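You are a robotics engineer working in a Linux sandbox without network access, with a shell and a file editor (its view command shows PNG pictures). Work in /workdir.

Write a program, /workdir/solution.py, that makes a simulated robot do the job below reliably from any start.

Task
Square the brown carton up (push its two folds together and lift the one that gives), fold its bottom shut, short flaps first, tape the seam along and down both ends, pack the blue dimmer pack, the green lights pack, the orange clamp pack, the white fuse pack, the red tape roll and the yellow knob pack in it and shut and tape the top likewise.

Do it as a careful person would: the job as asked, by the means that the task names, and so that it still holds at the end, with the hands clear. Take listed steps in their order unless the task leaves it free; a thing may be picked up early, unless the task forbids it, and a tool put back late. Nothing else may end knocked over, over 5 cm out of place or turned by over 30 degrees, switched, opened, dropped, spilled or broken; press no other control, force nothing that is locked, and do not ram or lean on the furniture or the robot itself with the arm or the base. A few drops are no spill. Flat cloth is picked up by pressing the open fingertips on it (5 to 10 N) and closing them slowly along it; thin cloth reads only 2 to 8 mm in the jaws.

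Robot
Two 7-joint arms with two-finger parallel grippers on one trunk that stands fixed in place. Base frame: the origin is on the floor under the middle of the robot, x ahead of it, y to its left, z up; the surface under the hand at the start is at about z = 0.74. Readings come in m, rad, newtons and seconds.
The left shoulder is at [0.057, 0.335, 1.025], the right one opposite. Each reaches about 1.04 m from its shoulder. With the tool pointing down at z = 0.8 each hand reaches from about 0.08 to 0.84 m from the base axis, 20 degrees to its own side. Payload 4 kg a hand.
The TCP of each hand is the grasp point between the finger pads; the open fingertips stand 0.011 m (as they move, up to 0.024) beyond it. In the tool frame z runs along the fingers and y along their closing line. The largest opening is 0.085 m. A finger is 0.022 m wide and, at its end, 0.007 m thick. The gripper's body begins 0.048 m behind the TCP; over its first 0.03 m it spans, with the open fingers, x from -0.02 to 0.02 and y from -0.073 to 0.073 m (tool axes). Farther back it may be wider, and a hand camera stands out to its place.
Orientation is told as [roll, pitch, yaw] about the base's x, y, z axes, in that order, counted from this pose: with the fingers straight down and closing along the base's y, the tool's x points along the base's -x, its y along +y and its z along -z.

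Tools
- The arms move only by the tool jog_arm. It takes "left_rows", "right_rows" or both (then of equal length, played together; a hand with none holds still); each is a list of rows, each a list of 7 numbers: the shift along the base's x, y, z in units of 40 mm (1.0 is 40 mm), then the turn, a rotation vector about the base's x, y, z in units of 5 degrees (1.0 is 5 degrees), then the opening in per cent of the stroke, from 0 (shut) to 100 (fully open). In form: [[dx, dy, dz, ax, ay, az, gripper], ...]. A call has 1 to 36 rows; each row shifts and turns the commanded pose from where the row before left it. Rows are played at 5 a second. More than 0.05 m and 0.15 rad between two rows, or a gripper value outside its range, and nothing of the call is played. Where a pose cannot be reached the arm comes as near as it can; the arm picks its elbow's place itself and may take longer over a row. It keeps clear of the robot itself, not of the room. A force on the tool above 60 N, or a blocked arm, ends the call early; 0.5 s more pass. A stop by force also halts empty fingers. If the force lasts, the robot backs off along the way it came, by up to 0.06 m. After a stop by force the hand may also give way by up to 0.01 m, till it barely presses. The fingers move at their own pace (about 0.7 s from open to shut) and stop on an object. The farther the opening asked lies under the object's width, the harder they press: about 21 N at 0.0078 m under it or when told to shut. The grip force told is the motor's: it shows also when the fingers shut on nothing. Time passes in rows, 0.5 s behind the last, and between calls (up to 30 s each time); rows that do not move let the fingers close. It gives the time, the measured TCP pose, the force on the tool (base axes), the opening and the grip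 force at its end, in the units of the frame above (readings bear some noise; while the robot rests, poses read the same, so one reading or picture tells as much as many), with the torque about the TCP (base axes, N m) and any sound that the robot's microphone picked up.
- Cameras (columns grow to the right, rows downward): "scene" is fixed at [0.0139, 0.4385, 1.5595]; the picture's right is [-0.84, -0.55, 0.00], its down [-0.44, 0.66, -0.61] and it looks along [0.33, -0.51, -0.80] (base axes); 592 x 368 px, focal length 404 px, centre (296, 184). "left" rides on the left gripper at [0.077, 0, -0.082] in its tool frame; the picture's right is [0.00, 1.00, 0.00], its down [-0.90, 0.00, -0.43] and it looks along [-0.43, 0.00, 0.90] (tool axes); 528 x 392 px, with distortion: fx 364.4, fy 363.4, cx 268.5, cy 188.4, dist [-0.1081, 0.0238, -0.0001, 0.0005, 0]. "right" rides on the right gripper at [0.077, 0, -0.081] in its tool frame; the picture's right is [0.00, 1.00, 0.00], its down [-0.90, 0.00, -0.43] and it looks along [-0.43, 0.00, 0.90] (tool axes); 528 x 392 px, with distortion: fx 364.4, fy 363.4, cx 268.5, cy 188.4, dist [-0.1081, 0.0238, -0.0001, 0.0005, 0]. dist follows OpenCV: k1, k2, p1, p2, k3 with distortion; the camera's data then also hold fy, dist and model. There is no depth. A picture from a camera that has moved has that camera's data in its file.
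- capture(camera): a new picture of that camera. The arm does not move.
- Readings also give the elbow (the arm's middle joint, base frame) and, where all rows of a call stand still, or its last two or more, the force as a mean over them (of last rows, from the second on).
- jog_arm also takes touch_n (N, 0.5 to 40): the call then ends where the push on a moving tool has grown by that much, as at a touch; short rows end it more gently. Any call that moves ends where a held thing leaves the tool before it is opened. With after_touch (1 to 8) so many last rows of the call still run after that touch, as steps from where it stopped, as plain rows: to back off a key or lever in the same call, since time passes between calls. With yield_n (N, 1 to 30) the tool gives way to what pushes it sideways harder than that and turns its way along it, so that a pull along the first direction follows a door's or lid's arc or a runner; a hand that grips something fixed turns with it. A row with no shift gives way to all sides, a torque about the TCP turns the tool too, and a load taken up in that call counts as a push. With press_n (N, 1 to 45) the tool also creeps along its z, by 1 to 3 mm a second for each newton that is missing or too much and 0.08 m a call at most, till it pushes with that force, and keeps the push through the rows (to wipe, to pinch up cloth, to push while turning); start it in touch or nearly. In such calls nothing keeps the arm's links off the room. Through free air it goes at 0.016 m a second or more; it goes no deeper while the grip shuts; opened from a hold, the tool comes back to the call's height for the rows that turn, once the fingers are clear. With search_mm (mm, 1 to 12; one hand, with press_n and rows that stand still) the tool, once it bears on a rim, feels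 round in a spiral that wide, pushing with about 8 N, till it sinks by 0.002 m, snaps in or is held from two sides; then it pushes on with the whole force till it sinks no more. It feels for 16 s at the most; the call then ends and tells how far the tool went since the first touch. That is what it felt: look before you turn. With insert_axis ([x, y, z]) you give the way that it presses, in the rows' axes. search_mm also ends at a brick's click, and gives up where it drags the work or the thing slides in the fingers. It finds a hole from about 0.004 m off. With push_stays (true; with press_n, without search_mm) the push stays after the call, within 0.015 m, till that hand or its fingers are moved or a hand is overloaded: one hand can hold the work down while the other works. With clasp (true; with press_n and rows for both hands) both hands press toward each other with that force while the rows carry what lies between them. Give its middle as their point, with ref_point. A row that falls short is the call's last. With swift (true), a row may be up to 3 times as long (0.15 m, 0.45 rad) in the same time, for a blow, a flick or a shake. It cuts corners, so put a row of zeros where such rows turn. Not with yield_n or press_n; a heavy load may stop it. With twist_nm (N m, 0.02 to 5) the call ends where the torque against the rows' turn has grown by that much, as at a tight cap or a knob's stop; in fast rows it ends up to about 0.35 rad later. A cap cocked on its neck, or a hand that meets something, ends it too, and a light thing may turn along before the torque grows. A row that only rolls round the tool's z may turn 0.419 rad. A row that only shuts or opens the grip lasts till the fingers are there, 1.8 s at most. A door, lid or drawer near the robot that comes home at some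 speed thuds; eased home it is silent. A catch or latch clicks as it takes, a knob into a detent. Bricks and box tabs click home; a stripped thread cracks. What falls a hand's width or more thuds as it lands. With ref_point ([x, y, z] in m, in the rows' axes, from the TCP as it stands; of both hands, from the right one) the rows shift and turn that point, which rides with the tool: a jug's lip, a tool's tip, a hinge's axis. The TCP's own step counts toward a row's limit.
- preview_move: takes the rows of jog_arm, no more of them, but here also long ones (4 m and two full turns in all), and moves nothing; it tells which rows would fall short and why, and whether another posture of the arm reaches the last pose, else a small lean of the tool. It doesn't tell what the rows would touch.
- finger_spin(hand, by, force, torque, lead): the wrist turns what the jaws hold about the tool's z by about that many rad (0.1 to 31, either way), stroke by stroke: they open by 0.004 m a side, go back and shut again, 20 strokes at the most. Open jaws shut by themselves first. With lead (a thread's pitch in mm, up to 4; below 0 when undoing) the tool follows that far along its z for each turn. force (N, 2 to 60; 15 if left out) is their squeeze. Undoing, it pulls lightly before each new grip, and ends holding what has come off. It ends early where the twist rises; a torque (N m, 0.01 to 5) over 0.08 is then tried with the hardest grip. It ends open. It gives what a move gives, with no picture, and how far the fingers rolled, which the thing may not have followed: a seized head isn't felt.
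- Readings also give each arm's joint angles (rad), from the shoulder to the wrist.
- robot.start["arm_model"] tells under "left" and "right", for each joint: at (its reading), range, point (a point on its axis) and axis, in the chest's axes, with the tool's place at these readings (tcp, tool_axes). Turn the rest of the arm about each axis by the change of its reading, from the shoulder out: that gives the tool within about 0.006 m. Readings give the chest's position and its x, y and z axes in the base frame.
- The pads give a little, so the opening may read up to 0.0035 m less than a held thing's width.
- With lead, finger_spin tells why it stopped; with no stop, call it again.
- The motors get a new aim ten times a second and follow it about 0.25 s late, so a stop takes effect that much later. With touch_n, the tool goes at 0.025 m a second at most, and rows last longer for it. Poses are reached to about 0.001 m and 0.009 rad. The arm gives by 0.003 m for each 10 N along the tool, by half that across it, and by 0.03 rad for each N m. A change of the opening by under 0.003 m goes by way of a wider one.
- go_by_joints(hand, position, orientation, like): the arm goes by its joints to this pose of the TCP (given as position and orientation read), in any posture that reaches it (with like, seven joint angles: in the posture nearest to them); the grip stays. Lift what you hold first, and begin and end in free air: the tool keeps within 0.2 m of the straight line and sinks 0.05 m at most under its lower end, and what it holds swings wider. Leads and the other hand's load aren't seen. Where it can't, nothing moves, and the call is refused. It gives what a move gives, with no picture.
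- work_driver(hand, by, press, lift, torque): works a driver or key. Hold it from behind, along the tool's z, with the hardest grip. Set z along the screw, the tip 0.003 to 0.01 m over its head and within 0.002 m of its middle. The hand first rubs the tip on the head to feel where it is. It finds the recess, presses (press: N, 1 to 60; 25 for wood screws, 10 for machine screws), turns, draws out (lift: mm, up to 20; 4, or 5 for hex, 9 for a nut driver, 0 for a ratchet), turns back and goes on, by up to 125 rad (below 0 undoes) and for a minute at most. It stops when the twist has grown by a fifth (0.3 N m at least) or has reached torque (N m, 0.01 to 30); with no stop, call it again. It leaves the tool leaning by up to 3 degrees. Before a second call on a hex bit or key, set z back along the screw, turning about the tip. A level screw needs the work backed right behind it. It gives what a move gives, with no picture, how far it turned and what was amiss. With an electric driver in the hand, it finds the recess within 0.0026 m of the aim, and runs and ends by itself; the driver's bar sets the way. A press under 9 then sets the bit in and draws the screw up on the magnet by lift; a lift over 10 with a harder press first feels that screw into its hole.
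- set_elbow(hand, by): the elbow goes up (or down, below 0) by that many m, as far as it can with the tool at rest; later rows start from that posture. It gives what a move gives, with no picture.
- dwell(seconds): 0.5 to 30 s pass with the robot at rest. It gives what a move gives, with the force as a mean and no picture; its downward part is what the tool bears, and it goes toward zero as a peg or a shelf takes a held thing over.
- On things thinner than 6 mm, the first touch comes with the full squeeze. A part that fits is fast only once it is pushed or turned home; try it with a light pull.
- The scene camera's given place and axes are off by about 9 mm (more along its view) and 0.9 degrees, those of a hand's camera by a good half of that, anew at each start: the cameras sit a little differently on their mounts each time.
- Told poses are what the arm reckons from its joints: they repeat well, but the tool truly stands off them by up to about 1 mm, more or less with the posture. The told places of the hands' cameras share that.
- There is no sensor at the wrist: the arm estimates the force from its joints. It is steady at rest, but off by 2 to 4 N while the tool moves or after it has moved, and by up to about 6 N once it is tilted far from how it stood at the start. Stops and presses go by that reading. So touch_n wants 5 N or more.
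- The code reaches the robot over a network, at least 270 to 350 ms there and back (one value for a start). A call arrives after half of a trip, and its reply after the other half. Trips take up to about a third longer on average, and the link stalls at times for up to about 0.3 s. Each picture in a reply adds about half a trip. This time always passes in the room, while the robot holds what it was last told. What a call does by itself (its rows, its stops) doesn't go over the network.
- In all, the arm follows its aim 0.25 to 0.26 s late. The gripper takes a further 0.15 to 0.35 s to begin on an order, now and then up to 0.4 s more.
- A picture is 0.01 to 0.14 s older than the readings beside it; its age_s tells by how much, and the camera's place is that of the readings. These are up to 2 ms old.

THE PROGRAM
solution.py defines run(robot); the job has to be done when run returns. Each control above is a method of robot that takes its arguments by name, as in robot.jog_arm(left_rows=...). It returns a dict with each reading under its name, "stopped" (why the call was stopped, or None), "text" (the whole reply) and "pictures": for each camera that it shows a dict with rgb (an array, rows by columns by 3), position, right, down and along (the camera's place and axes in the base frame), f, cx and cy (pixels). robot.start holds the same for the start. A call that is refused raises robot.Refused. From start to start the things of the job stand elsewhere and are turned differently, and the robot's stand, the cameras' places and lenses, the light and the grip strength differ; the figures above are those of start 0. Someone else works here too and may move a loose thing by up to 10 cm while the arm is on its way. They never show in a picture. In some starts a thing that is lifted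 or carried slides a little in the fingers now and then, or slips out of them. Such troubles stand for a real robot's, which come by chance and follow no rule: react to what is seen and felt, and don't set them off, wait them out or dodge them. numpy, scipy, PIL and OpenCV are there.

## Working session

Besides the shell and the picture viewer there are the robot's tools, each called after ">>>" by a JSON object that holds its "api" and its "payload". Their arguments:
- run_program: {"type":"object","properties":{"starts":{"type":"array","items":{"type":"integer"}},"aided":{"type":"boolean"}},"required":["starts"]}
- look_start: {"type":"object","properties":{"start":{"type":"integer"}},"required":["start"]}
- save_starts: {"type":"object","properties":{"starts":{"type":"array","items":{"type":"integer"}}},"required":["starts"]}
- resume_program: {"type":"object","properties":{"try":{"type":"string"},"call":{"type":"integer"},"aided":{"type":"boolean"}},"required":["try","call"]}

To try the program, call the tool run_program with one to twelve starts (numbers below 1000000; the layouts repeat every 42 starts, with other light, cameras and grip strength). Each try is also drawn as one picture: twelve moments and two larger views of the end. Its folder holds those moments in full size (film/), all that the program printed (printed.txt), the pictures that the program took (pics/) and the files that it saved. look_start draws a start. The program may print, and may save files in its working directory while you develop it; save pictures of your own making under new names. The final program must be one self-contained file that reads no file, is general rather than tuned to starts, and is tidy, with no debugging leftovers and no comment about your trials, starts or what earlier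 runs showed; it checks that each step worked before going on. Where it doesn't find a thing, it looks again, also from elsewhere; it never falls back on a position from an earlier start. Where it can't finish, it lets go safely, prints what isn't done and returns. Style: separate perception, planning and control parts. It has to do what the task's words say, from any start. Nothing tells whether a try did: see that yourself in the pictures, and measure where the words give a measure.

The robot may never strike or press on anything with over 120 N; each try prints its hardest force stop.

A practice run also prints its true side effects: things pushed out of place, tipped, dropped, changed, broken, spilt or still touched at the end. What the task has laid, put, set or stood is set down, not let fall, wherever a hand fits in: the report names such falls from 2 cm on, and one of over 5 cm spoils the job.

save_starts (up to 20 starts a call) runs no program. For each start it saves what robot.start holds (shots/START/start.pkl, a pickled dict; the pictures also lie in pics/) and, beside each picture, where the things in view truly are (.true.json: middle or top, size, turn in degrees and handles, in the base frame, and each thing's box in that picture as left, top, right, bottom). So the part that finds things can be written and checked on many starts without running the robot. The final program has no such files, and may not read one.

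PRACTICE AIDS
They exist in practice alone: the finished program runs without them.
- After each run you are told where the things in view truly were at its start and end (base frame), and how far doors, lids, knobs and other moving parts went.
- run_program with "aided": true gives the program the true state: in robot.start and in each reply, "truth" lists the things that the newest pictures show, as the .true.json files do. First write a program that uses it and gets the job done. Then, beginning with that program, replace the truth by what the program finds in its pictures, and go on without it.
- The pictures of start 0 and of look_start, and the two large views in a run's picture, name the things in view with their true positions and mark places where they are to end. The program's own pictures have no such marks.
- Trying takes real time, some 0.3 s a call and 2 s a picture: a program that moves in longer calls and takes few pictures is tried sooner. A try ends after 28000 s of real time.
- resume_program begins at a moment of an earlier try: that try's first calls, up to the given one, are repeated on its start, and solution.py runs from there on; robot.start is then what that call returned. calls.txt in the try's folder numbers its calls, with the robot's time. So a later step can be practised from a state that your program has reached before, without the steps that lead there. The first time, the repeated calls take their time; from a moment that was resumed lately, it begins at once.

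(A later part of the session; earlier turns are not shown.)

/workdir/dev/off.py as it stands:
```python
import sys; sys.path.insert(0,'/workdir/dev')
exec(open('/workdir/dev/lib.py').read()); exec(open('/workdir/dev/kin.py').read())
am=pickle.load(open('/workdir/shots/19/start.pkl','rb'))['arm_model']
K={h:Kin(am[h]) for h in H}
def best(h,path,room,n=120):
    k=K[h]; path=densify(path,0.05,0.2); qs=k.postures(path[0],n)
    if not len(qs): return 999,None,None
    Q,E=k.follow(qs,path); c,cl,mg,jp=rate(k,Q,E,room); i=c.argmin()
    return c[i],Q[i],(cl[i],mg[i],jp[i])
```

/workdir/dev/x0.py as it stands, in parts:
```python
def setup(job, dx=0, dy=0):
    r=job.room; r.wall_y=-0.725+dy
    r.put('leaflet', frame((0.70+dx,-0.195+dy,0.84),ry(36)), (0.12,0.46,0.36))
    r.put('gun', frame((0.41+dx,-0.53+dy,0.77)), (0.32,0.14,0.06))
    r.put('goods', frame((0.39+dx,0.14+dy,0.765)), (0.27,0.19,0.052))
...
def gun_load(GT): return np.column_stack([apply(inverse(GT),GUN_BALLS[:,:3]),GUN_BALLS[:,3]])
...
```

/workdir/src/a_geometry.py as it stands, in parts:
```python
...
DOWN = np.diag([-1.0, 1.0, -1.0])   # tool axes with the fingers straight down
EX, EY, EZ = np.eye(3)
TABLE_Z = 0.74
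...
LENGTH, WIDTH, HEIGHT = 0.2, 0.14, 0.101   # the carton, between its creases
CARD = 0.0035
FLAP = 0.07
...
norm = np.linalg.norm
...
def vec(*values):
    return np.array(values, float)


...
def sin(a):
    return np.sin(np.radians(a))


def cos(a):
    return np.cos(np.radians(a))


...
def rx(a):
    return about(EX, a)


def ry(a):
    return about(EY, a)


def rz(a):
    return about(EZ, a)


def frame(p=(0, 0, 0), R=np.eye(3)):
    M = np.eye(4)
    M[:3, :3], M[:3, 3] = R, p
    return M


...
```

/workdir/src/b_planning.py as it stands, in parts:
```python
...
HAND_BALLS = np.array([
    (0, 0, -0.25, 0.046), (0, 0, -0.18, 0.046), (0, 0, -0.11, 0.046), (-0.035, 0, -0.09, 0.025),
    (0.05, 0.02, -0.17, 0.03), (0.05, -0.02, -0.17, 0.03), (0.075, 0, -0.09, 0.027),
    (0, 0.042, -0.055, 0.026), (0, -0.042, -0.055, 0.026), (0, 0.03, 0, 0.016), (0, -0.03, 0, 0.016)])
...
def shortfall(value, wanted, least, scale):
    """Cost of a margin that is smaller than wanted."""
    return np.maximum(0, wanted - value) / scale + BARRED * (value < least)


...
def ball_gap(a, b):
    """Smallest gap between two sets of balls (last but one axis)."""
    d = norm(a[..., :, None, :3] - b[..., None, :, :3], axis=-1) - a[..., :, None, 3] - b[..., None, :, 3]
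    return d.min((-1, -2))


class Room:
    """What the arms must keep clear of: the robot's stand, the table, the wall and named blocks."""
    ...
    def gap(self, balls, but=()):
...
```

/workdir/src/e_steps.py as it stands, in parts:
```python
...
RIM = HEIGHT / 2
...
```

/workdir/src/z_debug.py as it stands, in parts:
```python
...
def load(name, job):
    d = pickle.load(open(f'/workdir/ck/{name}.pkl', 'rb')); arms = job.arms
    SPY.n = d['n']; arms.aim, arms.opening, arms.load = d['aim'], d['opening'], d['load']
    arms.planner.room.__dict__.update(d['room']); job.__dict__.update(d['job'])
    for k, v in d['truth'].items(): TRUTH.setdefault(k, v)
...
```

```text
truly, at the start (base frame, m): blue dimmer pack middle [0.371, 0.009, 0.771], turned 179.0 degrees; brown carton inside top [0.345, -0.247, 0.813], turned -114.0 degrees; green lights pack middle [0.265, 0.014, 0.771], turned 175.0 degrees; orange clamp pack middle [0.377, 0.109, 0.766], turned 174.0 degrees; white fuse pack middle [0.271, 0.114, 0.762], turned -179.0 degrees; red tape roll middle [0.382, 0.207, 0.76], turned 177.0 degrees; yellow knob pack middle [0.276, 0.212, 0.765], turned 173.0 degrees; carton leaflet middle [0.667, -0.32, 0.873], turned -91.0 degrees; brown carton front top flap middle [0.464, -0.301, 0.742], turned to 0.0 degrees (shut 90.0, open 0.0); brown carton left top flap middle [0.473, -0.272, 0.748], turned to 0.0 degrees (shut 90.0, open 0.0); brown carton back top flap middle [0.406, -0.428, 0.751], turned to 0.0 degrees (shut 90.0, open 0.0); blue t-shirt middle [0.652, 0.283, 0.788], its own corners (two of the hem, then the upper outer ends) [[0.644, 0.378, 0.748], [0.671, 0.273, 0.746], [0.523, 0.364, 0.756], [0.712, 0.353, 0.745]], the middle of its top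 edge [0.62, 0.173, 0.748], 12% lying open; brown carton left wall middle [0.398, -0.238, 0.748], turned to 2.0 degrees (shut 90.0, open 0.0); grey laundry basket middle [0.63, 0.275, 0.785], turned -180.0 degrees; brown carton back wall middle [0.327, -0.392, 0.751], turned to 178.0 degrees (shut 90.0, open 0.0); goods board middle [0.325, 0.112, 0.745], turned 177.0 degrees
truly, at the end (base frame, m): brown carton middle [0.385, -0.265, 0.742], turned -114.0 degrees; blue dimmer pack middle [0.371, 0.009, 0.771], turned 179.0 degrees; brown carton inside top [0.345, -0.247, 0.813], turned -114.0 degrees; green lights pack middle [0.265, 0.014, 0.771], turned 175.0 degrees; orange clamp pack middle [0.377, 0.109, 0.766], turned 174.0 degrees; white fuse pack middle [0.271, 0.114, 0.762], turned -179.0 degrees; red tape roll middle [0.382, 0.207, 0.76], turned 177.0 degrees; yellow knob pack middle [0.276, 0.212, 0.765], turned 173.0 degrees; brown carton back wall middle [0.327, -0.392, 0.751], turned to 178.0 degrees (shut 90.0, open 0.0); goods board middle [0.325, 0.112, 0.745], turned 177.0 degrees; brown carton back bottom flap middle [0.249, -0.357, 0.751], turned to 0.0 degrees (shut 90.0, open 0.0); brown carton back top flap middle [0.406, -0.428, 0.751], turned to 0.0 degrees (shut 90.0, open 0.0); brown carton left wall middle [0.398, -0.238, 0.748], turned to 2.0 degrees (shut 90.0, open 0.0); brown carton front bottom flap middle [0.307, -0.229, 0.742], turned to 0.0 degrees (shut 90.0, open 0.0); brown carton front top flap middle [0.464, -0.301, 0.742], turned to 0.0 degrees (shut 90.0, open 0.0); brown carton left bottom flap middle [0.323, -0.204, 0.748], turned to 0.0 degrees (shut 90.0, open 0.0)
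truly, parts that move: brown carton front top flap turns from 90 (shut) to 0 (open) degrees: 0 at the start, 0 to 0 on the way, 0 at the end; brown carton left top flap turns from 90 (shut) to 0 (open) degrees: 0 at the start, 0 to 0 on the way, 0 at the end; brown carton back top flap turns from 90 (shut) to 0 (open) degrees: 0 at the start, 0 to 0 on the way, 0 at the end; brown carton left wall turns from 90 (shut) to 0 (open) degrees: 2 at the start, 2 to 2 on the way, 2 at the end; brown carton back wall turns from 90 (shut) to 0 (open) degrees: 178 at the start, 178 to 178 on the way, 178 at the end; brown carton back bottom flap turns from 90 (shut) to 0 (open) degrees: 0 at the start, 0 to 0 on the way, 0 at the end; brown carton front bottom flap turns from 90 (shut) to 0 (open) degrees: 0 at the start, 0 to 0 on the way, 0 at the end; brown carton left bottom flap turns from 90 (shut) to 0 (open) degrees: 0 at the start, 0 to 0 on the way, 0 at the end
GRIP 18.9 18.4 8.0

start 8: the program ran to its end; ended at 7 s after 5 calls; force stops 0; side effects: none; picture: runs/034_start8/film.png
truly, at the start (base frame, m): brown carton middle [0.39, -0.131, 0.742], turned -71.0 degrees; blue dimmer pack middle [0.454, 0.163, 0.771], turned -170.0 degrees; brown carton inside top [0.348, -0.146, 0.813], turned -71.0 degrees; green lights pack middle [0.349, 0.149, 0.771], turned -174.0 degrees; orange clamp pack middle [0.441, 0.262, 0.766], turned -175.0 degrees; red tape roll middle [0.427, 0.359, 0.76], turned -172.0 degrees; goods board middle [0.389, 0.255, 0.745], turned -172.0 degrees; brown carton back top flap middle [0.518, -0.235, 0.751], turned to 0.0 degrees (shut 90.0, open 0.0); carton leaflet middle [0.705, -0.178, 0.873], turned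 -96.0 degrees; brown carton back wall middle [0.436, -0.263, 0.751], turned to 178.0 degrees (shut 90.0, open 0.0); brown carton front top flap middle [0.472, -0.103, 0.742], turned to 0.0 degrees (shut 90.0, open 0.0); brown carton left top flap middle [0.458, -0.075, 0.748], turned to 0.0 degrees (shut 90.0, open 0.0); brown carton left wall middle [0.381, -0.102, 0.748], turned to 2.0 degrees (shut 90.0, open 0.0); grey laundry basket middle [0.68, 0.375, 0.785], turned 180.0 degrees; brown carton back bottom flap middle [0.355, -0.291, 0.751], turned to 0.0 degrees (shut 90.0, open 0.0); blue t-shirt middle [0.703, 0.383, 0.788], its own corners (two of the hem, then the upper outer ends) [[0.694, 0.477, 0.748], [0.722, 0.373, 0.746], [0.573, 0.463, 0.756], [0.762, 0.452, 0.745]], the middle of its top edge [0.67, 0.272, 0.748], 12% lying open
truly, at the end (base frame, m): brown carton middle [0.39, -0.131, 0.742], turned -71.0 degrees; blue dimmer pack middle [0.454, 0.163, 0.771], turned -170.0 degrees; brown carton inside top [0.348, -0.146, 0.813], turned -71.0 degrees; green lights pack middle [0.349, 0.149, 0.771], turned -174.0 degrees; orange clamp pack middle [0.441, 0.262, 0.766], turned -175.0 degrees; white fuse pack middle [0.335, 0.248, 0.762], turned -168.0 degrees; red tape roll middle [0.427, 0.359, 0.76], turned -172.0 degrees; yellow knob pack middle [0.322, 0.345, 0.765], turned -176.0 degrees; brown carton back bottom flap middle [0.355, -0.291, 0.751], turned to 0.0 degrees (shut 90.0, open 0.0); brown carton back wall middle [0.436, -0.263, 0.751], turned to 178.0 degrees (shut 90.0, open 0.0); brown carton left wall middle [0.381, -0.102, 0.748], turned to 2.0 degrees (shut 90.0, open 0.0); blue tape gun middle [0.463, -0.533, 0.769], turned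 17.0 degrees; brown carton left top flap middle [0.458, -0.075, 0.748], turned to 0.0 degrees (shut 90.0, open 0.0); brown carton left bottom flap middle [0.303, -0.13, 0.748], turned to 0.0 degrees (shut 90.0, open 0.0); goods board middle [0.389, 0.255, 0.745], turned -172.0 degrees; brown carton front bottom flap middle [0.309, -0.159, 0.742], turned to 0.0 degrees (shut 90.0, open 0.0)
truly, parts that move: brown carton back top flap turns from 90 (shut) to 0 (open) degrees: 0 at the start, 0 to 0 on the way, 0 at the end; brown carton back wall turns from 90 (shut) to 0 (open) degrees: 178 at the start, 178 to 178 on the way, 178 at the end; brown carton front top flap turns from 90 (shut) to 0 (open) degrees: 0 at the start, 0 to 0 on the way, 0 at the end; brown carton left top flap turns from 90 (shut) to 0 (open) degrees: 0 at the start, 0 to 0 on the way, 0 at the end; brown carton left wall turns from 90 (shut) to 0 (open) degrees: 2 at the start, 2 to 2 on the way, 2 at the end; brown carton back bottom flap turns from 90 (shut) to 0 (open) degrees: 0 at the start, 0 to 0 on the way, 0 at the end; brown carton left bottom flap turns from 90 (shut) to 0 (open) degrees: 0 at the start, 0 to 0 on the way, 0 at the end; brown carton front bottom flap turns from 90 (shut) to 0 (open) degrees: 0 at the start, 0 to 0 on the way, 0 at the end
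GRIP 22.6 18.5 7.0

start 9: the program ran to its end; ended at 7 s after 5 calls; force stops 0; side effects: none; picture: runs/034_start9/film.png
truly, at the start (base frame, m): brown carton middle [0.411, -0.164, 0.742], turned -86.0 degrees; blue dimmer pack middle [0.54, 0.192, 0.771], turned -88.0 degrees; brown carton inside top [0.366, -0.168, 0.813], turned -86.0 degrees; green lights pack middle [0.54, 0.086, 0.771], turned -92.0 degrees; orange clamp pack middle [0.44, 0.192, 0.766], turned -93.0 degrees; white fuse pack middle [0.44, 0.086, 0.762], turned -86.0 degrees; red tape roll middle [0.342, 0.192, 0.76], turned -90.0 degrees; yellow knob pack middle [0.342, 0.086, 0.765], turned -94.0 degrees; brown carton back top flap middle [0.507, -0.298, 0.751], turned to 0.0 degrees (shut 90.0, open 0.0); carton leaflet middle [0.708, -0.195, 0.873], turned -87.0 degrees; brown carton back wall middle [0.421, -0.304, 0.751], turned to 178.0 degrees (shut 90.0, open 0.0); brown carton front top flap middle [0.497, -0.158, 0.742], turned to 0.0 degrees (shut 90.0, open 0.0); brown carton left top flap middle [0.491, -0.128, 0.748], turned to 0.0 degrees (shut 90.0, open 0.0); brown carton back bottom flap middle [0.335, -0.31, 0.751], turned to 0.0 degrees (shut 90.0, open 0.0); goods board middle [0.44, 0.14, 0.745], turned -90.0 degrees; brown carton left wall middle [0.409, -0.134, 0.748], turned to 2.0 degrees (shut 90.0, open 0.0)
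truly, at the end (base frame, m): brown carton middle [0.411, -0.164, 0.742], turned -86.0 degrees; blue dimmer pack middle [0.54, 0.192, 0.771], turned -88.0 degrees; brown carton inside top [0.366, -0.168, 0.813], turned -86.0 degrees; green lights pack middle [0.54, 0.086, 0.771], turned -92.0 degrees; orange clamp pack middle [0.44, 0.192, 0.766], turned -93.0 degrees; white fuse pack middle [0.44, 0.086, 0.762], turned -86.0 degrees; red tape roll middle [0.342, 0.192, 0.76], turned -90.0 degrees; yellow knob pack middle [0.342, 0.086, 0.765], turned -94.0 degrees; brown carton back bottom flap middle [0.335, -0.31, 0.751], turned to 0.0 degrees (shut 90.0, open 0.0); brown carton back wall middle [0.421, -0.304, 0.751], turned to 178.0 degrees (shut 90.0, open 0.0); goods board middle [0.44, 0.14, 0.745], turned -90.0 degrees; brown carton back top flap middle [0.507, -0.298, 0.751], turned to 0.0 degrees (shut 90.0, open 0.0); blue tape gun middle [0.449, -0.558, 0.769], turned 12.0 degrees; brown carton left bottom flap middle [0.326, -0.14, 0.748], turned to 0.0 degrees (shut 90.0, open 0.0); brown carton left wall middle [0.409, -0.134, 0.748], turned to 2.0 degrees (shut 90.0, open 0.0); brown carton front bottom flap middle [0.325, -0.171, 0.742], turned to 0.0 degrees (shut 90.0, open 0.0)
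truly, parts that move: brown carton back top flap turns from 90 (shut) to 0 (open) degrees: 0 at the start, 0 to 0 on the way, 0 at the end; brown carton back wall turns from 90 (shut) to 0 (open) degrees: 178 at the start, 178 to 178 on the way, 178 at the end; brown carton front top flap turns from 90 (shut) to 0 (open) degrees: 0 at the start, 0 to 0 on the way, 0 at the end; brown carton left top flap turns from 90 (shut) to 0 (open) degrees: 0 at the start, 0 to 0 on the way, 0 at the end; brown carton back bottom flap turns from 90 (shut) to 0 (open) degrees: 0 at the start, 0 to 0 on the way, 0 at the end; brown carton left wall turns from 90 (shut) to 0 (open) degrees: 2 at the start, 2 to 2 on the way, 2 at the end; brown carton left bottom flap turns from 90 (shut) to 0 (open) degrees: 0 at the start, 0 to 0 on the way, 0 at the end; brown carton front bottom flap turns from 90 (shut) to 0 (open) degrees: 0 at the start, 0 to 0 on the way, 0 at the end
GRIP 22.0 20.5 6.4

start 10: the program ran to its end; ended at 6 s after 5 calls; force stops 0; side effects: none; picture: runs/034_start10/film.png
truly, at the start (base frame, m): brown carton middle [0.357, -0.136, 0.742], turned -97.0 degrees; blue dimmer pack middle [0.501, 0.144, 0.771], turned -87.0 degrees; brown carton inside top [0.312, -0.13, 0.814], turned -97.0 degrees; green lights pack middle [0.504, 0.038, 0.771], turned -91.0 degrees; orange clamp pack middle [0.401, 0.141, 0.766], turned -92.0 degrees; white fuse pack middle [0.404, 0.035, 0.762], turned -85.0 degrees; red tape roll middle [0.303, 0.139, 0.76], turned -89.0 degrees; yellow knob pack middle [0.306, 0.033, 0.765], turned -93.0 degrees; carton leaflet middle [0.654, -0.248, 0.873], turned -89.0 degrees; goods board middle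 [0.402, 0.089, 0.745], turned -89.0 degrees; brown carton back top flap middle [0.425, -0.285, 0.751], turned to 0.0 degrees (shut 90.0, open 0.0); brown carton front top flap middle [0.442, -0.146, 0.742], turned to -0.0 degrees (shut 90.0, open 0.0); brown carton left top flap middle [0.442, -0.116, 0.748], turned to 0.0 degrees (shut 90.0, open 0.0); brown carton back wall middle [0.339, -0.274, 0.751], turned to 178.0 degrees (shut 90.0, open 0.0); brown carton left wall middle [0.36, -0.106, 0.748], turned to 2.0 degrees (shut 90.0, open 0.0); brown carton back bottom flap middle [0.253, -0.263, 0.751], turned to 0.0 degrees (shut 90.0, open 0.0)
truly, at the end (base frame, m): brown carton middle [0.357, -0.136, 0.742], turned -97.0 degrees; blue dimmer pack middle [0.501, 0.144, 0.771], turned -87.0 degrees; brown carton inside top [0.312, -0.13, 0.814], turned -97.0 degrees; green lights pack middle [0.504, 0.038, 0.771], turned -91.0 degrees; orange clamp pack middle [0.401, 0.141, 0.766], turned -92.0 degrees; white fuse pack middle [0.404, 0.035, 0.762], turned -85.0 degrees; red tape roll middle [0.303, 0.139, 0.76], turned -89.0 degrees; yellow knob pack middle [0.306, 0.033, 0.765], turned -93.0 degrees; brown carton back wall middle [0.339, -0.274, 0.751], turned to 178.0 degrees (shut 90.0, open 0.0); goods board middle [0.402, 0.089, 0.745], turned -89.0 degrees; brown carton back top flap middle [0.425, -0.285, 0.751], turned to 0.0 degrees (shut 90.0, open 0.0); brown carton back bottom flap middle [0.253, -0.263, 0.751], turned to 0.0 degrees (shut 90.0, open 0.0); brown carton left bottom flap middle [0.279, -0.095, 0.748], turned to 0.0 degrees (shut 90.0, open 0.0); brown carton left wall middle [0.36, -0.106, 0.748], turned to 2.0 degrees (shut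 90.0, open 0.0); blue tape gun middle [0.415, -0.563, 0.769], turned -5.0 degrees; brown carton front bottom flap middle [0.271, -0.125, 0.742], turned to -0.0 degrees (shut 90.0, open 0.0)
truly, parts that move: brown carton back top flap turns from 90 (shut) to 0 (open) degrees: 0 at the start, 0 to 0 on the way, 0 at the end; brown carton front top flap turns from 90 (shut) to 0 (open) degrees: -0 at the start, -0 to -0 on the way, -0 at the end; brown carton left top flap turns from 90 (shut) to 0 (open) degrees: 0 at the start, 0 to 0 on the way, 0 at the end; brown carton back wall turns from 90 (shut) to 0 (open) degrees: 178 at the start, 178 to 178 on the way, 178 at the end; brown carton left wall turns from 90 (shut) to 0 (open) degrees: 2 at the start, 2 to 2 on the way, 2 at the end; brown carton back bottom flap turns from 90 (shut) to 0 (open) degrees: 0 at the start, 0 to 0 on the way, 0 at the end; brown carton left bottom flap turns from 90 (shut) to 0 (open) degrees: 0 at the start, 0 to 0 on the way, 0 at the end; brown carton front bottom flap turns from 90 (shut) to 0 (open) degrees: -0 at the start, -0 to -0 on the way, -0 at the end
GRIP 29.9 29.3 6.3

start 12: the program ran to its end; ended at 8 s after 5 calls; force stops 0; side effects: none; picture: runs/034_start12/film.png
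truly, at the start (base frame, m): brown carton middle [0.507, -0.161, 0.742], turned -68.0 degrees; blue dimmer pack middle [0.64, 0.19, 0.771], turned -87.0 degrees; brown carton inside top [0.466, -0.177, 0.813], turned -68.0 degrees; green lights pack middle [0.642, 0.084, 0.771], turned -91.0 degrees; orange clamp pack middle [0.54, 0.188, 0.766], turned -92.0 degrees; white fuse pack middle [0.542, 0.082, 0.762], turned -85.0 degrees; red tape roll middle [0.442, 0.186, 0.76], turned -89.0 degrees; yellow knob pack middle [0.444, 0.08, 0.765], turned -93.0 degrees; brown carton back bottom flap middle [0.479, -0.323, 0.751], turned to 0.0 degrees (shut 90.0, open 0.0); brown carton back wall middle [0.559, -0.29, 0.751], turned to 178.0 degrees (shut 90.0, open 0.0); goods board middle [0.541, 0.136, 0.745], turned -89.0 degrees; brown carton front bottom flap middle [0.427, -0.193, 0.742], turned to 0.0 degrees (shut 90.0, open 0.0); brown carton left bottom flap middle [0.419, -0.163, 0.748], turned to 0.0 degrees (shut 90.0, open 0.0); brown carton left wall middle [0.496, -0.133, 0.748], turned to 2.0 degrees (shut 90.0, open 0.0); brown carton back top flap middle [0.639, -0.258, 0.751], turned to 0.0 degrees (shut 90.0, open 0.0); brown carton front top flap middle [0.587, -0.129, 0.742], turned to 0.0 degrees (shut 90.0, open 0.0)
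truly, at the end (base frame, m): brown carton middle [0.507, -0.161, 0.742], turned -68.0 degrees; blue dimmer pack middle [0.64, 0.19, 0.771], turned -87.0 degrees; brown carton inside top [0.466, -0.177, 0.813], turned -68.0 degrees; green lights pack middle [0.642, 0.084, 0.771], turned -91.0 degrees; orange clamp pack middle [0.54, 0.188, 0.766], turned -92.0 degrees; white fuse pack middle [0.542, 0.082, 0.762], turned -85.0 degrees; red tape roll middle [0.442, 0.186, 0.76], turned -89.0 degrees; yellow knob pack middle [0.444, 0.08, 0.765], turned -93.0 degrees; brown carton back bottom flap middle [0.479, -0.323, 0.751], turned to 0.0 degrees (shut 90.0, open 0.0); brown carton front bottom flap middle [0.427, -0.193, 0.742], turned to 0.0 degrees (shut 90.0, open 0.0); brown carton left bottom flap middle [0.419, -0.163, 0.748], turned to 0.0 degrees (shut 90.0, open 0.0); goods board middle [0.541, 0.136, 0.745], turned -89.0 degrees
truly, parts that move: brown carton back bottom flap turns from 90 (shut) to 0 (open) degrees: 0 at the start, 0 to 0 on the way, 0 at the end; brown carton back wall turns from 90 (shut) to 0 (open) degrees: 178 at the start, 178 to 178 on the way, 178 at the end; brown carton front bottom flap turns from 90 (shut) to 0 (open) degrees: 0 at the start, 0 to 0 on the way, 0 at the end; brown carton left bottom flap turns from 90 (shut) to 0 (open) degrees: 0 at the start, 0 to 0 on the way, 0 at the end; brown carton left wall turns from 90 (shut) to 0 (open) degrees: 2 at the start, 2 to 2 on the way, 2 at the end; brown carton back top flap turns from 90 (shut) to 0 (open) degrees: 0 at the start, 0 to 0 on the way, 0 at the end; brown carton front top flap turns from 90 (shut) to 0 (open) degrees: 0 at the start, 0 to 0 on the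 way, 0 at the end
GRIP 22.1 22.5 7.8

start 35: the program ran to its end; ended at 7 s after 5 calls; force stops 0; side effects: none; picture: runs/034_start35/film.png
truly, at the start (base frame, m): brown carton middle [0.685, -0.155, 0.742], turned -103.0 degrees; blue dimmer pack middle [0.787, 0.137, 0.771], turned -88.0 degrees; brown carton inside top [0.641, -0.145, 0.813], turned -103.0 degrees; green lights pack middle [0.788, 0.031, 0.771], turned -92.0 degrees; orange clamp pack middle [0.687, 0.137, 0.766], turned -93.0 degrees; white fuse pack middle [0.688, 0.031, 0.762], turned -86.0 degrees; red tape roll middle [0.589, 0.136, 0.76], turned -90.0 degrees; yellow knob pack middle [0.59, 0.03, 0.765], turned -94.0 degrees; brown carton back bottom flap middle [0.569, -0.272, 0.751], turned to 0.0 degrees (shut 90.0, open 0.0); goods board middle [0.687, 0.085, 0.745], turned -90.0 degrees; brown carton right bottom flap middle [0.566, -0.303, 0.744], turned to -0.0 degrees (shut 90.0, open 0.0); brown carton front bottom flap middle [0.601, -0.136, 0.742], turned to 0.0 degrees (shut 90.0, open 0.0); brown carton back wall middle [0.654, -0.292, 0.751], turned to 178.0 degrees (shut 90.0, open 0.0); brown carton left bottom flap middle [0.611, -0.107, 0.748], turned to 0.0 degrees (shut 90.0, open 0.0); brown carton right wall middle [0.647, -0.321, 0.744], turned to 2.0 degrees (shut 90.0, open 0.0); brown carton left wall middle [0.692, -0.126, 0.748], turned to 2.0 degrees (shut 90.0, open 0.0)
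truly, at the end (base frame, m): blue dimmer pack middle [0.787, 0.137, 0.771], turned -88.0 degrees; brown carton inside top [0.641, -0.145, 0.813], turned -103.0 degrees; green lights pack middle [0.788, 0.031, 0.771], turned -92.0 degrees; orange clamp pack middle [0.687, 0.137, 0.766], turned -93.0 degrees; white fuse pack middle [0.688, 0.031, 0.762], turned -86.0 degrees; red tape roll middle [0.589, 0.136, 0.76], turned -90.0 degrees; yellow knob pack middle [0.59, 0.03, 0.765], turned -94.0 degrees
truly, parts that move: brown carton back bottom flap turns from 90 (shut) to 0 (open) degrees: 0 at the start, 0 to 0 on the way, 0 at the end; brown carton right bottom flap turns from 90 (shut) to 0 (open) degrees: -0 at the start, -0 to -0 on the way, -0 at the end; brown carton front bottom flap turns from 90 (shut) to 0 (open) degrees: 0 at the start, 0 to 0 on the way, 0 at the end; brown carton back wall turns from 90 (shut) to 0 (open) degrees: 178 at the start, 178 to 178 on the way, 178 at the end; brown carton left bottom flap turns from 90 (shut) to 0 (open) degrees: 0 at the start, 0 to 0 on the way, 0 at the end; brown carton right wall turns from 90 (shut) to 0 (open) degrees: 2 at the start, 2 to 2 on the way, 2 at the end; brown carton left wall turns from 90 (shut) to 0 (open) degrees: 2 at the start, 2 to 2 on the way, 2 at the end
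GRIP 35.1 33.4 6.9
```

```bash
cd /workdir; for d in $(ls -d runs/* | tail -12); do echo $d $(cat $d/grip.txt); done
```

```text
runs/034_start1 22.5 21.9
runs/034_start10 29.9 29.3
runs/034_start12 22.1 22.5
runs/034_start2 19.9 19.6
runs/034_start3 20.9 20.9
runs/034_start35 35.1 33.4
runs/034_start4 33.9 25.1
runs/034_start5 31.7 31.7
runs/034_start6 18.8 18.9
runs/034_start7 18.9 18.4
runs/034_start8 22.6 18.5
runs/034_start9 22.0 20.5
```

```bash
cd /workdir; python3 - <<'E'
import pickle,numpy as np
d=pickle.load(open('shots/19/start.pkl','rb'))
print(d['arm_model']['right']['range']); print(np.round(d['arm_model']['right']['point'],3))
E
cat tmp/s3.py | head -70; grep -h "in hand" runs/*/out.txt runs/*/printed.txt 2>/dev/null | sort | uniq | head -20; grep -l "tau 3" runs/*/out.txt runs/*/printed.txt
```

```text
[[-3.05433, 3.05433], [-2.19911, 2.19911], [-3.05433, 3.05433], [0.03491, 2.53073], [-3.05433, 3.05433], [-2.04204, 2.04204], [-3.05433, 3.05433]]
[[ 0.06  -0.33  -0.128]
 [ 0.058 -0.335  0.   ]
 [ 0.146 -0.38   0.186]
 [ 0.234 -0.413  0.374]
 [ 0.4   -0.3    0.316]
 [ 0.485 -0.246  0.285]
 [ 0.485 -0.245  0.117]]
exec(open('/workdir/dev/off.py').read())
def tape_path(C,psi,top,tau):
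    GT=T([-0.2,0.0335,-0.002],ry(-tau)@rz(180)@R0)
    W=lambda x,z,phi: T(V(*C,top)+rz(psi)@V(x,0,z),rz(psi)@ry(phi)@rx(90))@GT
    return [W(0.13,0.03,88),W(0.116,-0.05,88),W(0.116,0.012,88),W(0,0.012,75),W(0,0.012,55),W(-0.116,0.012,48),W(-0.116,-0.05,48),W(-0.125,-0.055,66),W(-0.14,0.03,66)]
tau=int(sys.argv[1])
psis=(-50,-40,-30,-20,-10,0,10,20,30,40,50,60)
print(' '*22,*['%4d'%p for p in psis])
for dx,dy in ((0,0.05),(0,-0.15),(0.1,0),(0.15,0.05),(0.15,-0.15),(0.3,-0.05)):
  for cx in (0.32,0.37,0.42):
    for cy in (-0.3,-0.22,-0.14):
        row=[]
        for psi in psis:
            Ps=[tape_path((cx+dx,cy+dy),psi,top,tau) for top in (0.911,0.845)]
            d=[np.linalg.norm((G@[0,0,-0.3095,1])[:3]-[0.06,-0.335,1.025]) for P in Ps for G in P]
            if min(d)<0.25 or max(d)>0.73: row.append('   .'); continue
            c=max(best('right',P,Room(dx,dy),120)[0] for P in Ps)
            row.append('%4.1f'%c if c<100 else '   -')
        print('%5.2f %5.2f %5.2f %4.2f'%(dx,dy,cx,-cy),*row,flush=True)
   in hand: turned -0.0 tcp [-0.1978  0.0335  0.0003] tau 12.0 y 0.0502 0.0336
   in hand: turned -0.0 tcp [-0.1981  0.0335  0.0006] tau 12.0 y 0.0505 0.0337
   in hand: turned -0.2 tcp [-0.1979  0.0335  0.0006] tau 11.8 y 0.0503 0.0335
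   in hand: turned 0.1 tcp [-0.1529  0.0335  0.22  ] tau 12.1 y 0.0076 -0.0073
   in hand: turned 0.1 tcp [-0.1981  0.0335  0.0005] tau 12.1 y 0.0511 0.0333
   in hand: turned 0.1 tcp [-0.1981  0.0335  0.0008] tau 12.1 y 0.0506 0.0338
   in hand: turned 0.1 tcp [-0.199   0.0335  0.0002] tau 12.1 y 0.0512 0.0333
   in hand: turned 0.4 tcp [-0.1978  0.0335  0.0006] tau 12.5 y 0.0504 0.0332
   in hand: turned 0.5 tcp [-0.1979  0.0335  0.0006] tau 12.5 y 0.0507 0.0339
   in hand: turned 0.6 tcp [-0.1978  0.0335  0.0006] tau 12.6 y 0.0509 0.0341
```

```bash
cd /workdir; cat > dev/base.py <<'E'
import sys,glob,pickle,json,time
exec(''.join(open(f).read() for f in sorted(glob.glob('/workdir/src/[a-e]_*.py'))))
np.set_printoptions(precision=4, suppress=True, linewidth=170)
E
cat > tmp/s4.py <<'E'
exec(open('/workdir/dev/base.py').read()); exec(open('/workdir/dev/x0.py').read())
S=vec(0.06,-0.335,1.025); L1,L2=0.4208,0.3143
def quick(path,room,load,S=S):
    M=np.array(path); W=M[:,:3,3]-0.3095*M[:,:3,2]; d=W-S; r=norm(d,axis=1)
    if r.min()<0.255 or r.max()>0.725: return None
    u=d/r[:,None]; up=EZ-u*u[:,2:]; up/=norm(up,axis=1)[:,None]; s=np.cross(u,up)
    a=(L1**2-L2**2+r**2)/(2*r); h=np.sqrt(L1**2-a**2)
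    sw=np.arange(-60,61,15.)[:,None,None]
    E=S+u*a[:,None]+h[:,None]*(cos(sw)*up+sin(sw)*s)
    j6=np.arccos((((W-E)/L2)*M[:,:3,2]).sum(-1))
    balls=np.stack([np.concatenate([p,np.full(p.shape[:-1]+(1,),rr)],-1) for p,rr in ((E,0.062),((E+W)/2,0.048),(W+0*E,0.052))],2)
    c=shortfall(room.gap(balls).min(2),0.06,0.015,0.03)+shortfall(2.042-j6,0.25,0.05,0.12)
    hb=np.vstack([HAND_BALLS,load]); P=M[:,None,:3,3]+hb[:,:3]@M[:,:3,:3].transpose(0,2,1)
    HB=np.concatenate([P,np.broadcast_to(hb[:,3:],P.shape[:2]+(1,))],2)
    hc=shortfall(room.gap(HB,('carton','gun')).min(),0.015,-0.004,0.015)
    UB=np.stack([np.concatenate([S+(E-S)*f,np.full(E.shape[:-1]+(1,),0.052)],-1) for f in (0,0.2,0.4,0.6)],2)
    c+=shortfall(ball_gap(UB,HB[None]),0.05,0.015,0.03)
    return c.min(0).max()+hc
def tape_path(B,GT,last):
    top=RIM+CARD/2; end=LENGTH/2+CARD; r=0.012
    W=lambda x,z,phi: B@frame((x,0,top+z),ry(phi)@rx(90))@GT
    return [W(end+r+0.015,-0.06,86),W(end+r,-0.06,86)@frame(R=rz(0)),W(end+r,r,86),W(0.02,r,86),W(-0.03,r,60),W(-end-r,r,last),W(-end-r,-0.06,last),W(-end-r,-0.06,52),W(-end-r-0.02,0.02,52)]
class J: pass
if __name__=='__main__':
  tau=int(sys.argv[1]); last=int(sys.argv[2])
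  GT=frame([-0.19,0.0335,0],ry(-tau)@rz(180)@DOWN); load=gun_load(GT)
  psis=(-60,-50,-40,-30,-20,-10,0,10,20,30,40,50,60,70)
  print(' '*21,*['%4d'%p for p in psis])
  for dx,dy in ((0,0.05),(0,-0.15),(0.1,-0.15),(0.15,0.0),(0.3,-0.05)):
    j=J(); j.room=Room(); setup(j,dx,dy)
    for cx in (0.33,0.39):
      for cy in (-0.3,-0.22,-0.14):
        row=[]
        for psi in psis:
            c=[quick(tape_path(frame((cx+dx,cy+dy,TABLE_Z+RIM+z),rz(psi)),GT,last),j.room,load) for z in (FLAP,CARD)]
            row.append('   .' if None in c else '%4.1f'%max(c) if max(c)<100 else '   -')
        print('%5.2f %5.2f %5.2f %4.2f'%(dx,dy,cx,-cy),*row)
E
python3 tmp/s4.py 36 20; python3 tmp/s4.py 12 20
```

```text
                       -60  -50  -40  -30  -20  -10    0   10   20   30   40   50   60   70
 0.00  0.05  0.33 0.30    .    .    .    .    .    .    .    .    -    -    -    -    -    -
 0.00  0.05  0.33 0.22    .    .    .    .    .    .    .    .    .    .    -    -    -    -
 0.00  0.05  0.33 0.14    .    .    .    .    .    .    .    .    .    .    .    -    -  1.8
 0.00  0.05  0.39 0.30    .    .    .    .    .    .    .    .    -    -    -    -    -    -
 0.00  0.05  0.39 0.22    .    .    .    .    .    .    .    .    .    -    -    -    -    -
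 0.00  0.05  0.39 0.14    .    -    .    .    .    .    .    .    .    .    -    -  1.5    -
 0.00 -0.15  0.33 0.30    .    .    .    .    -    -  1.0  1.6    -    -    -    -    -    -
 0.00 -0.15  0.33 0.22    .    .    .    .    .    .    -    -  1.7    -    -    -    -    -
 0.00 -0.15  0.33 0.14    .    .    .    .    .    .    .    -    -    -  1.9    -    -    -
 0.00 -0.15  0.39 0.30    .    .    .    .    -    -    -  0.6    -    -    -    -    -    .
 0.00 -0.15  0.39 0.22    .    .    .    .    .    .    -    -  0.3    -    -    -    -    -
 0.00 -0.15  0.39 0.14    .    .    .    .    .    .    .    -    -  0.9  0.7    -    -    -
 0.10 -0.15  0.33 0.30    .    .    .    .    .    -  0.7  1.3    -    -    -    -    .    .
 0.10 -0.15  0.33 0.22    .    .    .    .    .    .    -    -  0.6    -    -    -    -    -
 0.10 -0.15  0.33 0.14    .    .    .    .    .    .    .    -    -  0.4  1.6    -    -    -
 0.10 -0.15  0.39 0.30    .    .    .    .    .  1.1  1.4    .    .    .    .    .    .    .
 0.10 -0.15  0.39 0.22    .    .    .    .    .    .    -  0.8    -    .    .    .    .    .
 0.10 -0.15  0.39 0.14    .    .    .    .    .    .    .    -  0.7    -    .    .    .    .
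 0.15  0.00  0.33 0.30    .    .    .    .    .    .    .    -    -    -    .    .    .    .
 0.15  0.00  0.33 0.22    .    .    .    .    .    .    .    .    -    -    .    .    .    .
 0.15  0.00  0.33 0.14  0.5    -    .    .    .    .    .    .    .  0.5    .    .    .    .
 0.15  0.00  0.39 0.30    .    .    .    .    .    .    .    .    .    .    .    .    .    .
 0.15  0.00  0.39 0.22  0.0    .    .    .    .    .    .    .    .    .    .    .    .    .
 0.15  0.00  0.39 0.14  0.0  1.2    .    .    .    .    .    .    .    .    .    .    .    .
 0.30 -0.05  0.33 0.30    .    .    .    .    .    .    .    .    .    .    .    .    .    .
 0.30 -0.05  0.33 0.22  0.0    .    .    .    .    .    .    .    .    .    .    .    .    .
 0.30 -0.05  0.33 0.14  0.0  0.0    .    .    .    .    .    .    .    .    .    .    .    .
 0.30 -0.05  0.39 0.30  0.0    .    .    .    .    .    .    .    .    .    .    .    .    .
 0.30 -0.05  0.39 0.22  0.0  0.0    .    .    .    .    .    .    .    .    .    .    .    .
 0.30 -0.05  0.39 0.14  0.0  0.0  0.0    .    .    .    .    .    .    .    .    .    .    .
                       -60  -50  -40  -30  -20  -10    0   10   20   30   40   50   60   70
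 0.00  0.05  0.33 0.30    .    .    .    .    .    .    .    -    -    -    -    -    -    -
 0.00  0.05  0.33 0.22    .    .    .    .    .    .    .    .    .    -    -    -    -    -
 0.00  0.05  0.33 0.14    .    .    .    .    .    .    .    .    .    .    -    -    -    -
 0.00  0.05  0.39 0.30    .    .    .    .    .    .    .    -    -    -    -    -    -    -
 0.00  0.05  0.39 0.22    .    .    .    .    .    .    .    .    -    -    -    -    -    -
 0.00  0.05  0.39 0.14    .    .    .    .    .    .    .    .    .    -    -    -    -    .
 0.00 -0.15  0.33 0.30    .    .    .    -    -    -    -    -    -    -    -    -    -    -
 0.00 -0.15  0.33 0.22    .    .    .    .    .    -    -    -    -    -    -    -    -    -
 0.00 -0.15  0.33 0.14    .    .    .    .    .    .    -    -    -    -    -    -    -    -
 0.00 -0.15  0.39 0.30    .    .    .    .    -    -    -    -    -    -    -    -    -    .
 0.00 -0.15  0.39 0.22    .    .    .    .    .    -    -    -  2.7    -    -    -    -    -
 0.00 -0.15  0.39 0.14    .    .    .    .    .    .    -    -    -    -    -    -    -    -
 0.10 -0.15  0.33 0.30    .    .    .    .    -    -    -    -    -    -    .    .    .    .
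 0.10 -0.15  0.33 0.22    .    .    .    .    .    -    -    -  2.6    -    -    -    -    -
 0.10 -0.15  0.33 0.14    .    .    .    .    .    .    -    -    -  2.2    -    -    -    -
 0.10 -0.15  0.39 0.30    .    .    .    .  1.1  1.1  1.6    .    .    .    .    .    .    .
 0.10 -0.15  0.39 0.22    .    .    .    .    .    -    -  1.0    .    .    .    .    .    .
 0.10 -0.15  0.39 0.14    .    .    .    .    .    .    -    -  0.9    .    .    .    .    .
 0.15  0.00  0.33 0.30    .    .    .    .    .    .    -    -    -    -    .    .    .    .
 0.15  0.00  0.33 0.22    .    .    .    .    .    .    .    -    -    -    .    .    .    .
 0.15  0.00  0.33 0.14    .    .    .    .    .    .    .    .  0.5  0.8    .    .    .    .
 0.15  0.00  0.39 0.30    .    .    .    .    .    .  0.0  1.8    .    .    .    .    .    .
 0.15  0.00  0.39 0.22    .    .    .    .    .    .    .  0.0    .    .    .    .    .    .
 0.15  0.00  0.39 0.14    .    .    .    .    .    .    .    .    .    .    .    .    .    .
 0.30 -0.05  0.33 0.30    .    .    .    .    .    .    .    .    .    .    .    .    .    .
 0.30 -0.05  0.33 0.22    .    .    .    .    .    .    .    .    .    .    .    .    .    .
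 0.30 -0.05  0.33 0.14  0.0    .    .    .    .    .    .    .    .    .    .    .    .    .
 0.30 -0.05  0.39 0.30    .    .    .    .    .    .    .    .    .    .    .    .    .    .
 0.30 -0.05  0.39 0.22  0.0    .    .    .    .    .    .    .    .    .    .    .    .    .
 0.30 -0.05  0.39 0.14  0.0  0.0    .    .    .    .    .    .    .    .    .    .    .    .
```

>>> {"api": "run_program", "payload": {"starts": [61,103,145], "aided": true}}

```text
start 61: the program ran to its end; ended at 8 s after 5 calls; force stops 0; side effects: none; picture: runs/035_start61/film.png
truly, at the start (base frame, m): brown carton middle [0.37, -0.125, 0.742], turned -90.0 degrees; blue dimmer pack middle [0.49, 0.192, 0.771], turned -88.0 degrees; brown carton inside top [0.325, -0.125, 0.813], turned -90.0 degrees; green lights pack middle [0.49, 0.086, 0.771], turned -92.0 degrees; orange clamp pack middle [0.39, 0.192, 0.766], turned -93.0 degrees; white fuse pack middle [0.39, 0.086, 0.762], turned -86.0 degrees; red tape roll middle [0.292, 0.192, 0.76], turned -90.0 degrees; yellow knob pack middle [0.292, 0.086, 0.765], turned -94.0 degrees; carton leaflet middle [0.66, -0.195, 0.873], turned -90.0 degrees; brown carton front top flap middle [0.456, -0.125, 0.742], turned to 0.0 degrees (shut 90.0, open 0.0); brown carton left top flap middle [0.452, -0.095, 0.748], turned to 0.0 degrees (shut 90.0, open 0.0); brown carton back top flap middle [0.456, -0.265, 0.751], turned to 0.0 degrees (shut 90.0, open 0.0); brown carton left wall middle [0.37, -0.095, 0.748], turned to 2.0 degrees (shut 90.0, open 0.0); brown carton back wall middle [0.37, -0.265, 0.751], turned to 178.0 degrees (shut 90.0, open 0.0); goods board middle [0.39, 0.14, 0.745], turned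 -90.0 degrees; brown carton left bottom flap middle [0.288, -0.095, 0.748], turned to 0.0 degrees (shut 90.0, open 0.0)
truly, at the end (base frame, m): brown carton middle [0.37, -0.125, 0.742], turned -90.0 degrees; blue dimmer pack middle [0.49, 0.192, 0.771], turned -88.0 degrees; brown carton inside top [0.325, -0.125, 0.813], turned -90.0 degrees; green lights pack middle [0.49, 0.086, 0.771], turned -92.0 degrees; orange clamp pack middle [0.39, 0.192, 0.766], turned -93.0 degrees; white fuse pack middle [0.39, 0.086, 0.762], turned -86.0 degrees; red tape roll middle [0.292, 0.192, 0.76], turned -90.0 degrees; yellow knob pack middle [0.292, 0.086, 0.765], turned -94.0 degrees; goods board middle [0.39, 0.14, 0.745], turned -90.0 degrees; brown carton back wall middle [0.37, -0.265, 0.751], turned to 178.0 degrees (shut 90.0, open 0.0); brown carton back bottom flap middle [0.284, -0.265, 0.751], turned to 0.0 degrees (shut 90.0, open 0.0); blue tape gun middle [0.41, -0.525, 0.769], turned 0.0 degrees; brown carton left wall middle [0.37, -0.095, 0.748], turned to 2.0 degrees (shut 90.0, open 0.0); brown carton back top flap middle [0.456, -0.265, 0.751], turned to 0.0 degrees (shut 90.0, open 0.0); brown carton left bottom flap middle [0.288, -0.095, 0.748], turned to 0.0 degrees (shut 90.0, open 0.0); brown carton left top flap middle [0.452, -0.095, 0.748], turned to 0.0 degrees (shut 90.0, open 0.0)
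truly, parts that move: brown carton front top flap turns from 90 (shut) to 0 (open) degrees: 0 at the start, 0 to 0 on the way, 0 at the end; brown carton left top flap turns from 90 (shut) to 0 (open) degrees: 0 at the start, 0 to 0 on the way, 0 at the end; brown carton back top flap turns from 90 (shut) to 0 (open) degrees: 0 at the start, 0 to 0 on the way, 0 at the end; brown carton left wall turns from 90 (shut) to 0 (open) degrees: 2 at the start, 2 to 2 on the way, 2 at the end; brown carton back wall turns from 90 (shut) to 0 (open) degrees: 178 at the start, 178 to 178 on the way, 178 at the end; brown carton left bottom flap turns from 90 (shut) to 0 (open) degrees: 0 at the start, 0 to 0 on the way, 0 at the end; brown carton back bottom flap turns from 90 (shut) to 0 (open) degrees: 0 at the start, 0 to 0 on the way, 0 at the end
GRIP 13.3 16.1 7.8

start 103: the program ran to its end; ended at 7 s after 5 calls; force stops 0; side effects: none; picture: runs/035_start103/film.png
truly, at the start (base frame, m): brown carton middle [0.37, -0.125, 0.742], turned -90.0 degrees; blue dimmer pack middle [0.49, 0.192, 0.771], turned -88.0 degrees; brown carton inside top [0.325, -0.125, 0.813], turned -90.0 degrees; green lights pack middle [0.49, 0.086, 0.771], turned -92.0 degrees; orange clamp pack middle [0.39, 0.192, 0.766], turned -93.0 degrees; white fuse pack middle [0.39, 0.086, 0.762], turned -86.0 degrees; red tape roll middle [0.292, 0.192, 0.76], turned -90.0 degrees; yellow knob pack middle [0.292, 0.086, 0.765], turned -94.0 degrees; carton leaflet middle [0.66, -0.195, 0.873], turned -90.0 degrees; goods board middle [0.39, 0.14, 0.745], turned -90.0 degrees; blue t-shirt middle [0.653, 0.383, 0.788], its own corners (two of the hem, then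 the upper outer ends) [[0.644, 0.477, 0.748], [0.672, 0.373, 0.746], [0.523, 0.463, 0.756], [0.712, 0.452, 0.745]], the middle of its top edge [0.62, 0.272, 0.748], 12% lying open; grey laundry basket middle [0.63, 0.375, 0.785], turned 180.0 degrees; brown carton back top flap middle [0.456, -0.265, 0.751], turned to 0.0 degrees (shut 90.0, open 0.0); brown carton front top flap middle [0.456, -0.125, 0.742], turned to 0.0 degrees (shut 90.0, open 0.0); brown carton back wall middle [0.37, -0.265, 0.751], turned to 178.0 degrees (shut 90.0, open 0.0); brown carton left top flap middle [0.452, -0.095, 0.748], turned to 0.0 degrees (shut 90.0, open 0.0)
truly, at the end (base frame, m): brown carton middle [0.37, -0.125, 0.742], turned -90.0 degrees; blue dimmer pack middle [0.49, 0.192, 0.771], turned -88.0 degrees; brown carton inside top [0.325, -0.125, 0.813], turned -90.0 degrees; green lights pack middle [0.49, 0.086, 0.771], turned -92.0 degrees; orange clamp pack middle [0.39, 0.192, 0.766], turned -93.0 degrees; white fuse pack middle [0.39, 0.086, 0.762], turned -86.0 degrees; red tape roll middle [0.292, 0.192, 0.76], turned -90.0 degrees; yellow knob pack middle [0.292, 0.086, 0.765], turned -94.0 degrees; brown carton back wall middle [0.37, -0.265, 0.751], turned to 178.0 degrees (shut 90.0, open 0.0); goods board middle [0.39, 0.14, 0.745], turned -90.0 degrees; brown carton back bottom flap middle [0.284, -0.265, 0.751], turned to 0.0 degrees (shut 90.0, open 0.0); blue tape gun middle [0.41, -0.525, 0.769], turned 0.0 degrees; brown carton back top flap middle [0.456, -0.265, 0.751], turned to 0.0 degrees (shut 90.0, open 0.0); brown carton left wall middle [0.37, -0.095, 0.748], turned to 2.0 degrees (shut 90.0, open 0.0); brown carton left bottom flap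 middle [0.288, -0.095, 0.748], turned to 0.0 degrees (shut 90.0, open 0.0); brown carton left top flap middle [0.452, -0.095, 0.748], turned to 0.0 degrees (shut 90.0, open 0.0)
truly, parts that move: brown carton back top flap turns from 90 (shut) to 0 (open) degrees: 0 at the start, 0 to 0 on the way, 0 at the end; brown carton front top flap turns from 90 (shut) to 0 (open) degrees: 0 at the start, 0 to 0 on the way, 0 at the end; brown carton back wall turns from 90 (shut) to 0 (open) degrees: 178 at the start, 178 to 178 on the way, 178 at the end; brown carton left top flap turns from 90 (shut) to 0 (open) degrees: 0 at the start, 0 to 0 on the way, 0 at the end; brown carton back bottom flap turns from 90 (shut) to 0 (open) degrees: 0 at the start, 0 to 0 on the way, 0 at the end; brown carton left wall turns from 90 (shut) to 0 (open) degrees: 2 at the start, 2 to 2 on the way, 2 at the end; brown carton left bottom flap turns from 90 (shut) to 0 (open) degrees: 0 at the start, 0 to 0 on the way, 0 at the end
GRIP 27.4 25.6 7.0

start 145: the program ran to its end; ended at 8 s after 5 calls; force stops 0; side effects: none; picture: runs/035_start145/film.png
truly, at the start (base frame, m): brown carton middle [0.37, -0.125, 0.742], turned -90.0 degrees; blue dimmer pack middle [0.49, 0.192, 0.771], turned -88.0 degrees; brown carton inside top [0.325, -0.125, 0.813], turned -90.0 degrees; green lights pack middle [0.49, 0.086, 0.771], turned -92.0 degrees; orange clamp pack middle [0.39, 0.192, 0.766], turned -93.0 degrees; white fuse pack middle [0.39, 0.086, 0.762], turned -86.0 degrees; red tape roll middle [0.292, 0.192, 0.76], turned -90.0 degrees; yellow knob pack middle [0.292, 0.086, 0.765], turned -94.0 degrees; brown carton left top flap middle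 [0.452, -0.095, 0.748], turned to 0.0 degrees (shut 90.0, open 0.0); carton leaflet middle [0.66, -0.195, 0.873], turned -90.0 degrees; brown carton front top flap middle [0.456, -0.125, 0.742], turned to 0.0 degrees (shut 90.0, open 0.0); goods board middle [0.39, 0.14, 0.745], turned -90.0 degrees; brown carton left wall middle [0.37, -0.095, 0.748], turned to 2.0 degrees (shut 90.0, open 0.0); brown carton back top flap middle [0.456, -0.265, 0.751], turned to 0.0 degrees (shut 90.0, open 0.0); blue t-shirt middle [0.653, 0.383, 0.788], its own corners (two of the hem, then the upper outer ends) [[0.644, 0.477, 0.748], [0.672, 0.373, 0.746], [0.523, 0.463, 0.756], [0.712, 0.452, 0.745]], the middle of its top edge [0.62, 0.272, 0.748], 12% lying open; grey laundry basket middle [0.63, 0.375, 0.785], turned 180.0 degrees
truly, at the end (base frame, m): brown carton middle [0.37, -0.125, 0.742], turned -90.0 degrees; blue dimmer pack middle [0.49, 0.192, 0.771], turned -88.0 degrees; brown carton inside top [0.325, -0.125, 0.813], turned -90.0 degrees; green lights pack middle [0.49, 0.086, 0.771], turned -92.0 degrees; orange clamp pack middle [0.39, 0.192, 0.766], turned -93.0 degrees; white fuse pack middle [0.39, 0.086, 0.762], turned -86.0 degrees; red tape roll middle [0.292, 0.192, 0.76], turned -90.0 degrees; yellow knob pack middle [0.292, 0.086, 0.765], turned -94.0 degrees; brown carton back wall middle [0.37, -0.265, 0.751], turned to 178.0 degrees (shut 90.0, open 0.0); goods board middle [0.39, 0.14, 0.745], turned -90.0 degrees; brown carton back bottom flap middle [0.284, -0.265, 0.751], turned to 0.0 degrees (shut 90.0, open 0.0); blue tape gun middle [0.41, -0.525, 0.769], turned 0.0 degrees; brown carton back top flap middle [0.456, -0.265, 0.751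], turned to 0.0 degrees (shut 90.0, open 0.0); brown carton left wall middle [0.37, -0.095, 0.748], turned to 2.0 degrees (shut 90.0, open 0.0); brown carton left bottom flap middle [0.288, -0.095, 0.748], turned to 0.0 degrees (shut 90.0, open 0.0); brown carton left top flap middle [0.452, -0.095, 0.748], turned to 0.0 degrees (shut 90.0, open 0.0)
truly, parts that move: brown carton left top flap turns from 90 (shut) to 0 (open) degrees: 0 at the start, 0 to 0 on the way, 0 at the end; brown carton front top flap turns from 90 (shut) to 0 (open) degrees: 0 at the start, 0 to 0 on the way, 0 at the end; brown carton left wall turns from 90 (shut) to 0 (open) degrees: 2 at the start, 2 to 2 on the way, 2 at the end; brown carton back top flap turns from 90 (shut) to 0 (open) degrees: 0 at the start, 0 to 0 on the way, 0 at the end; brown carton back wall turns from 90 (shut) to 0 (open) degrees: 178 at the start, 178 to 178 on the way, 178 at the end; brown carton back bottom flap turns from 90 (shut) to 0 (open) degrees: 0 at the start, 0 to 0 on the way, 0 at the end; brown carton left bottom flap turns from 90 (shut) to 0 (open) degrees: 0 at the start, 0 to 0 on the way, 0 at the end
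GRIP 18.1 18.8 8.1
```

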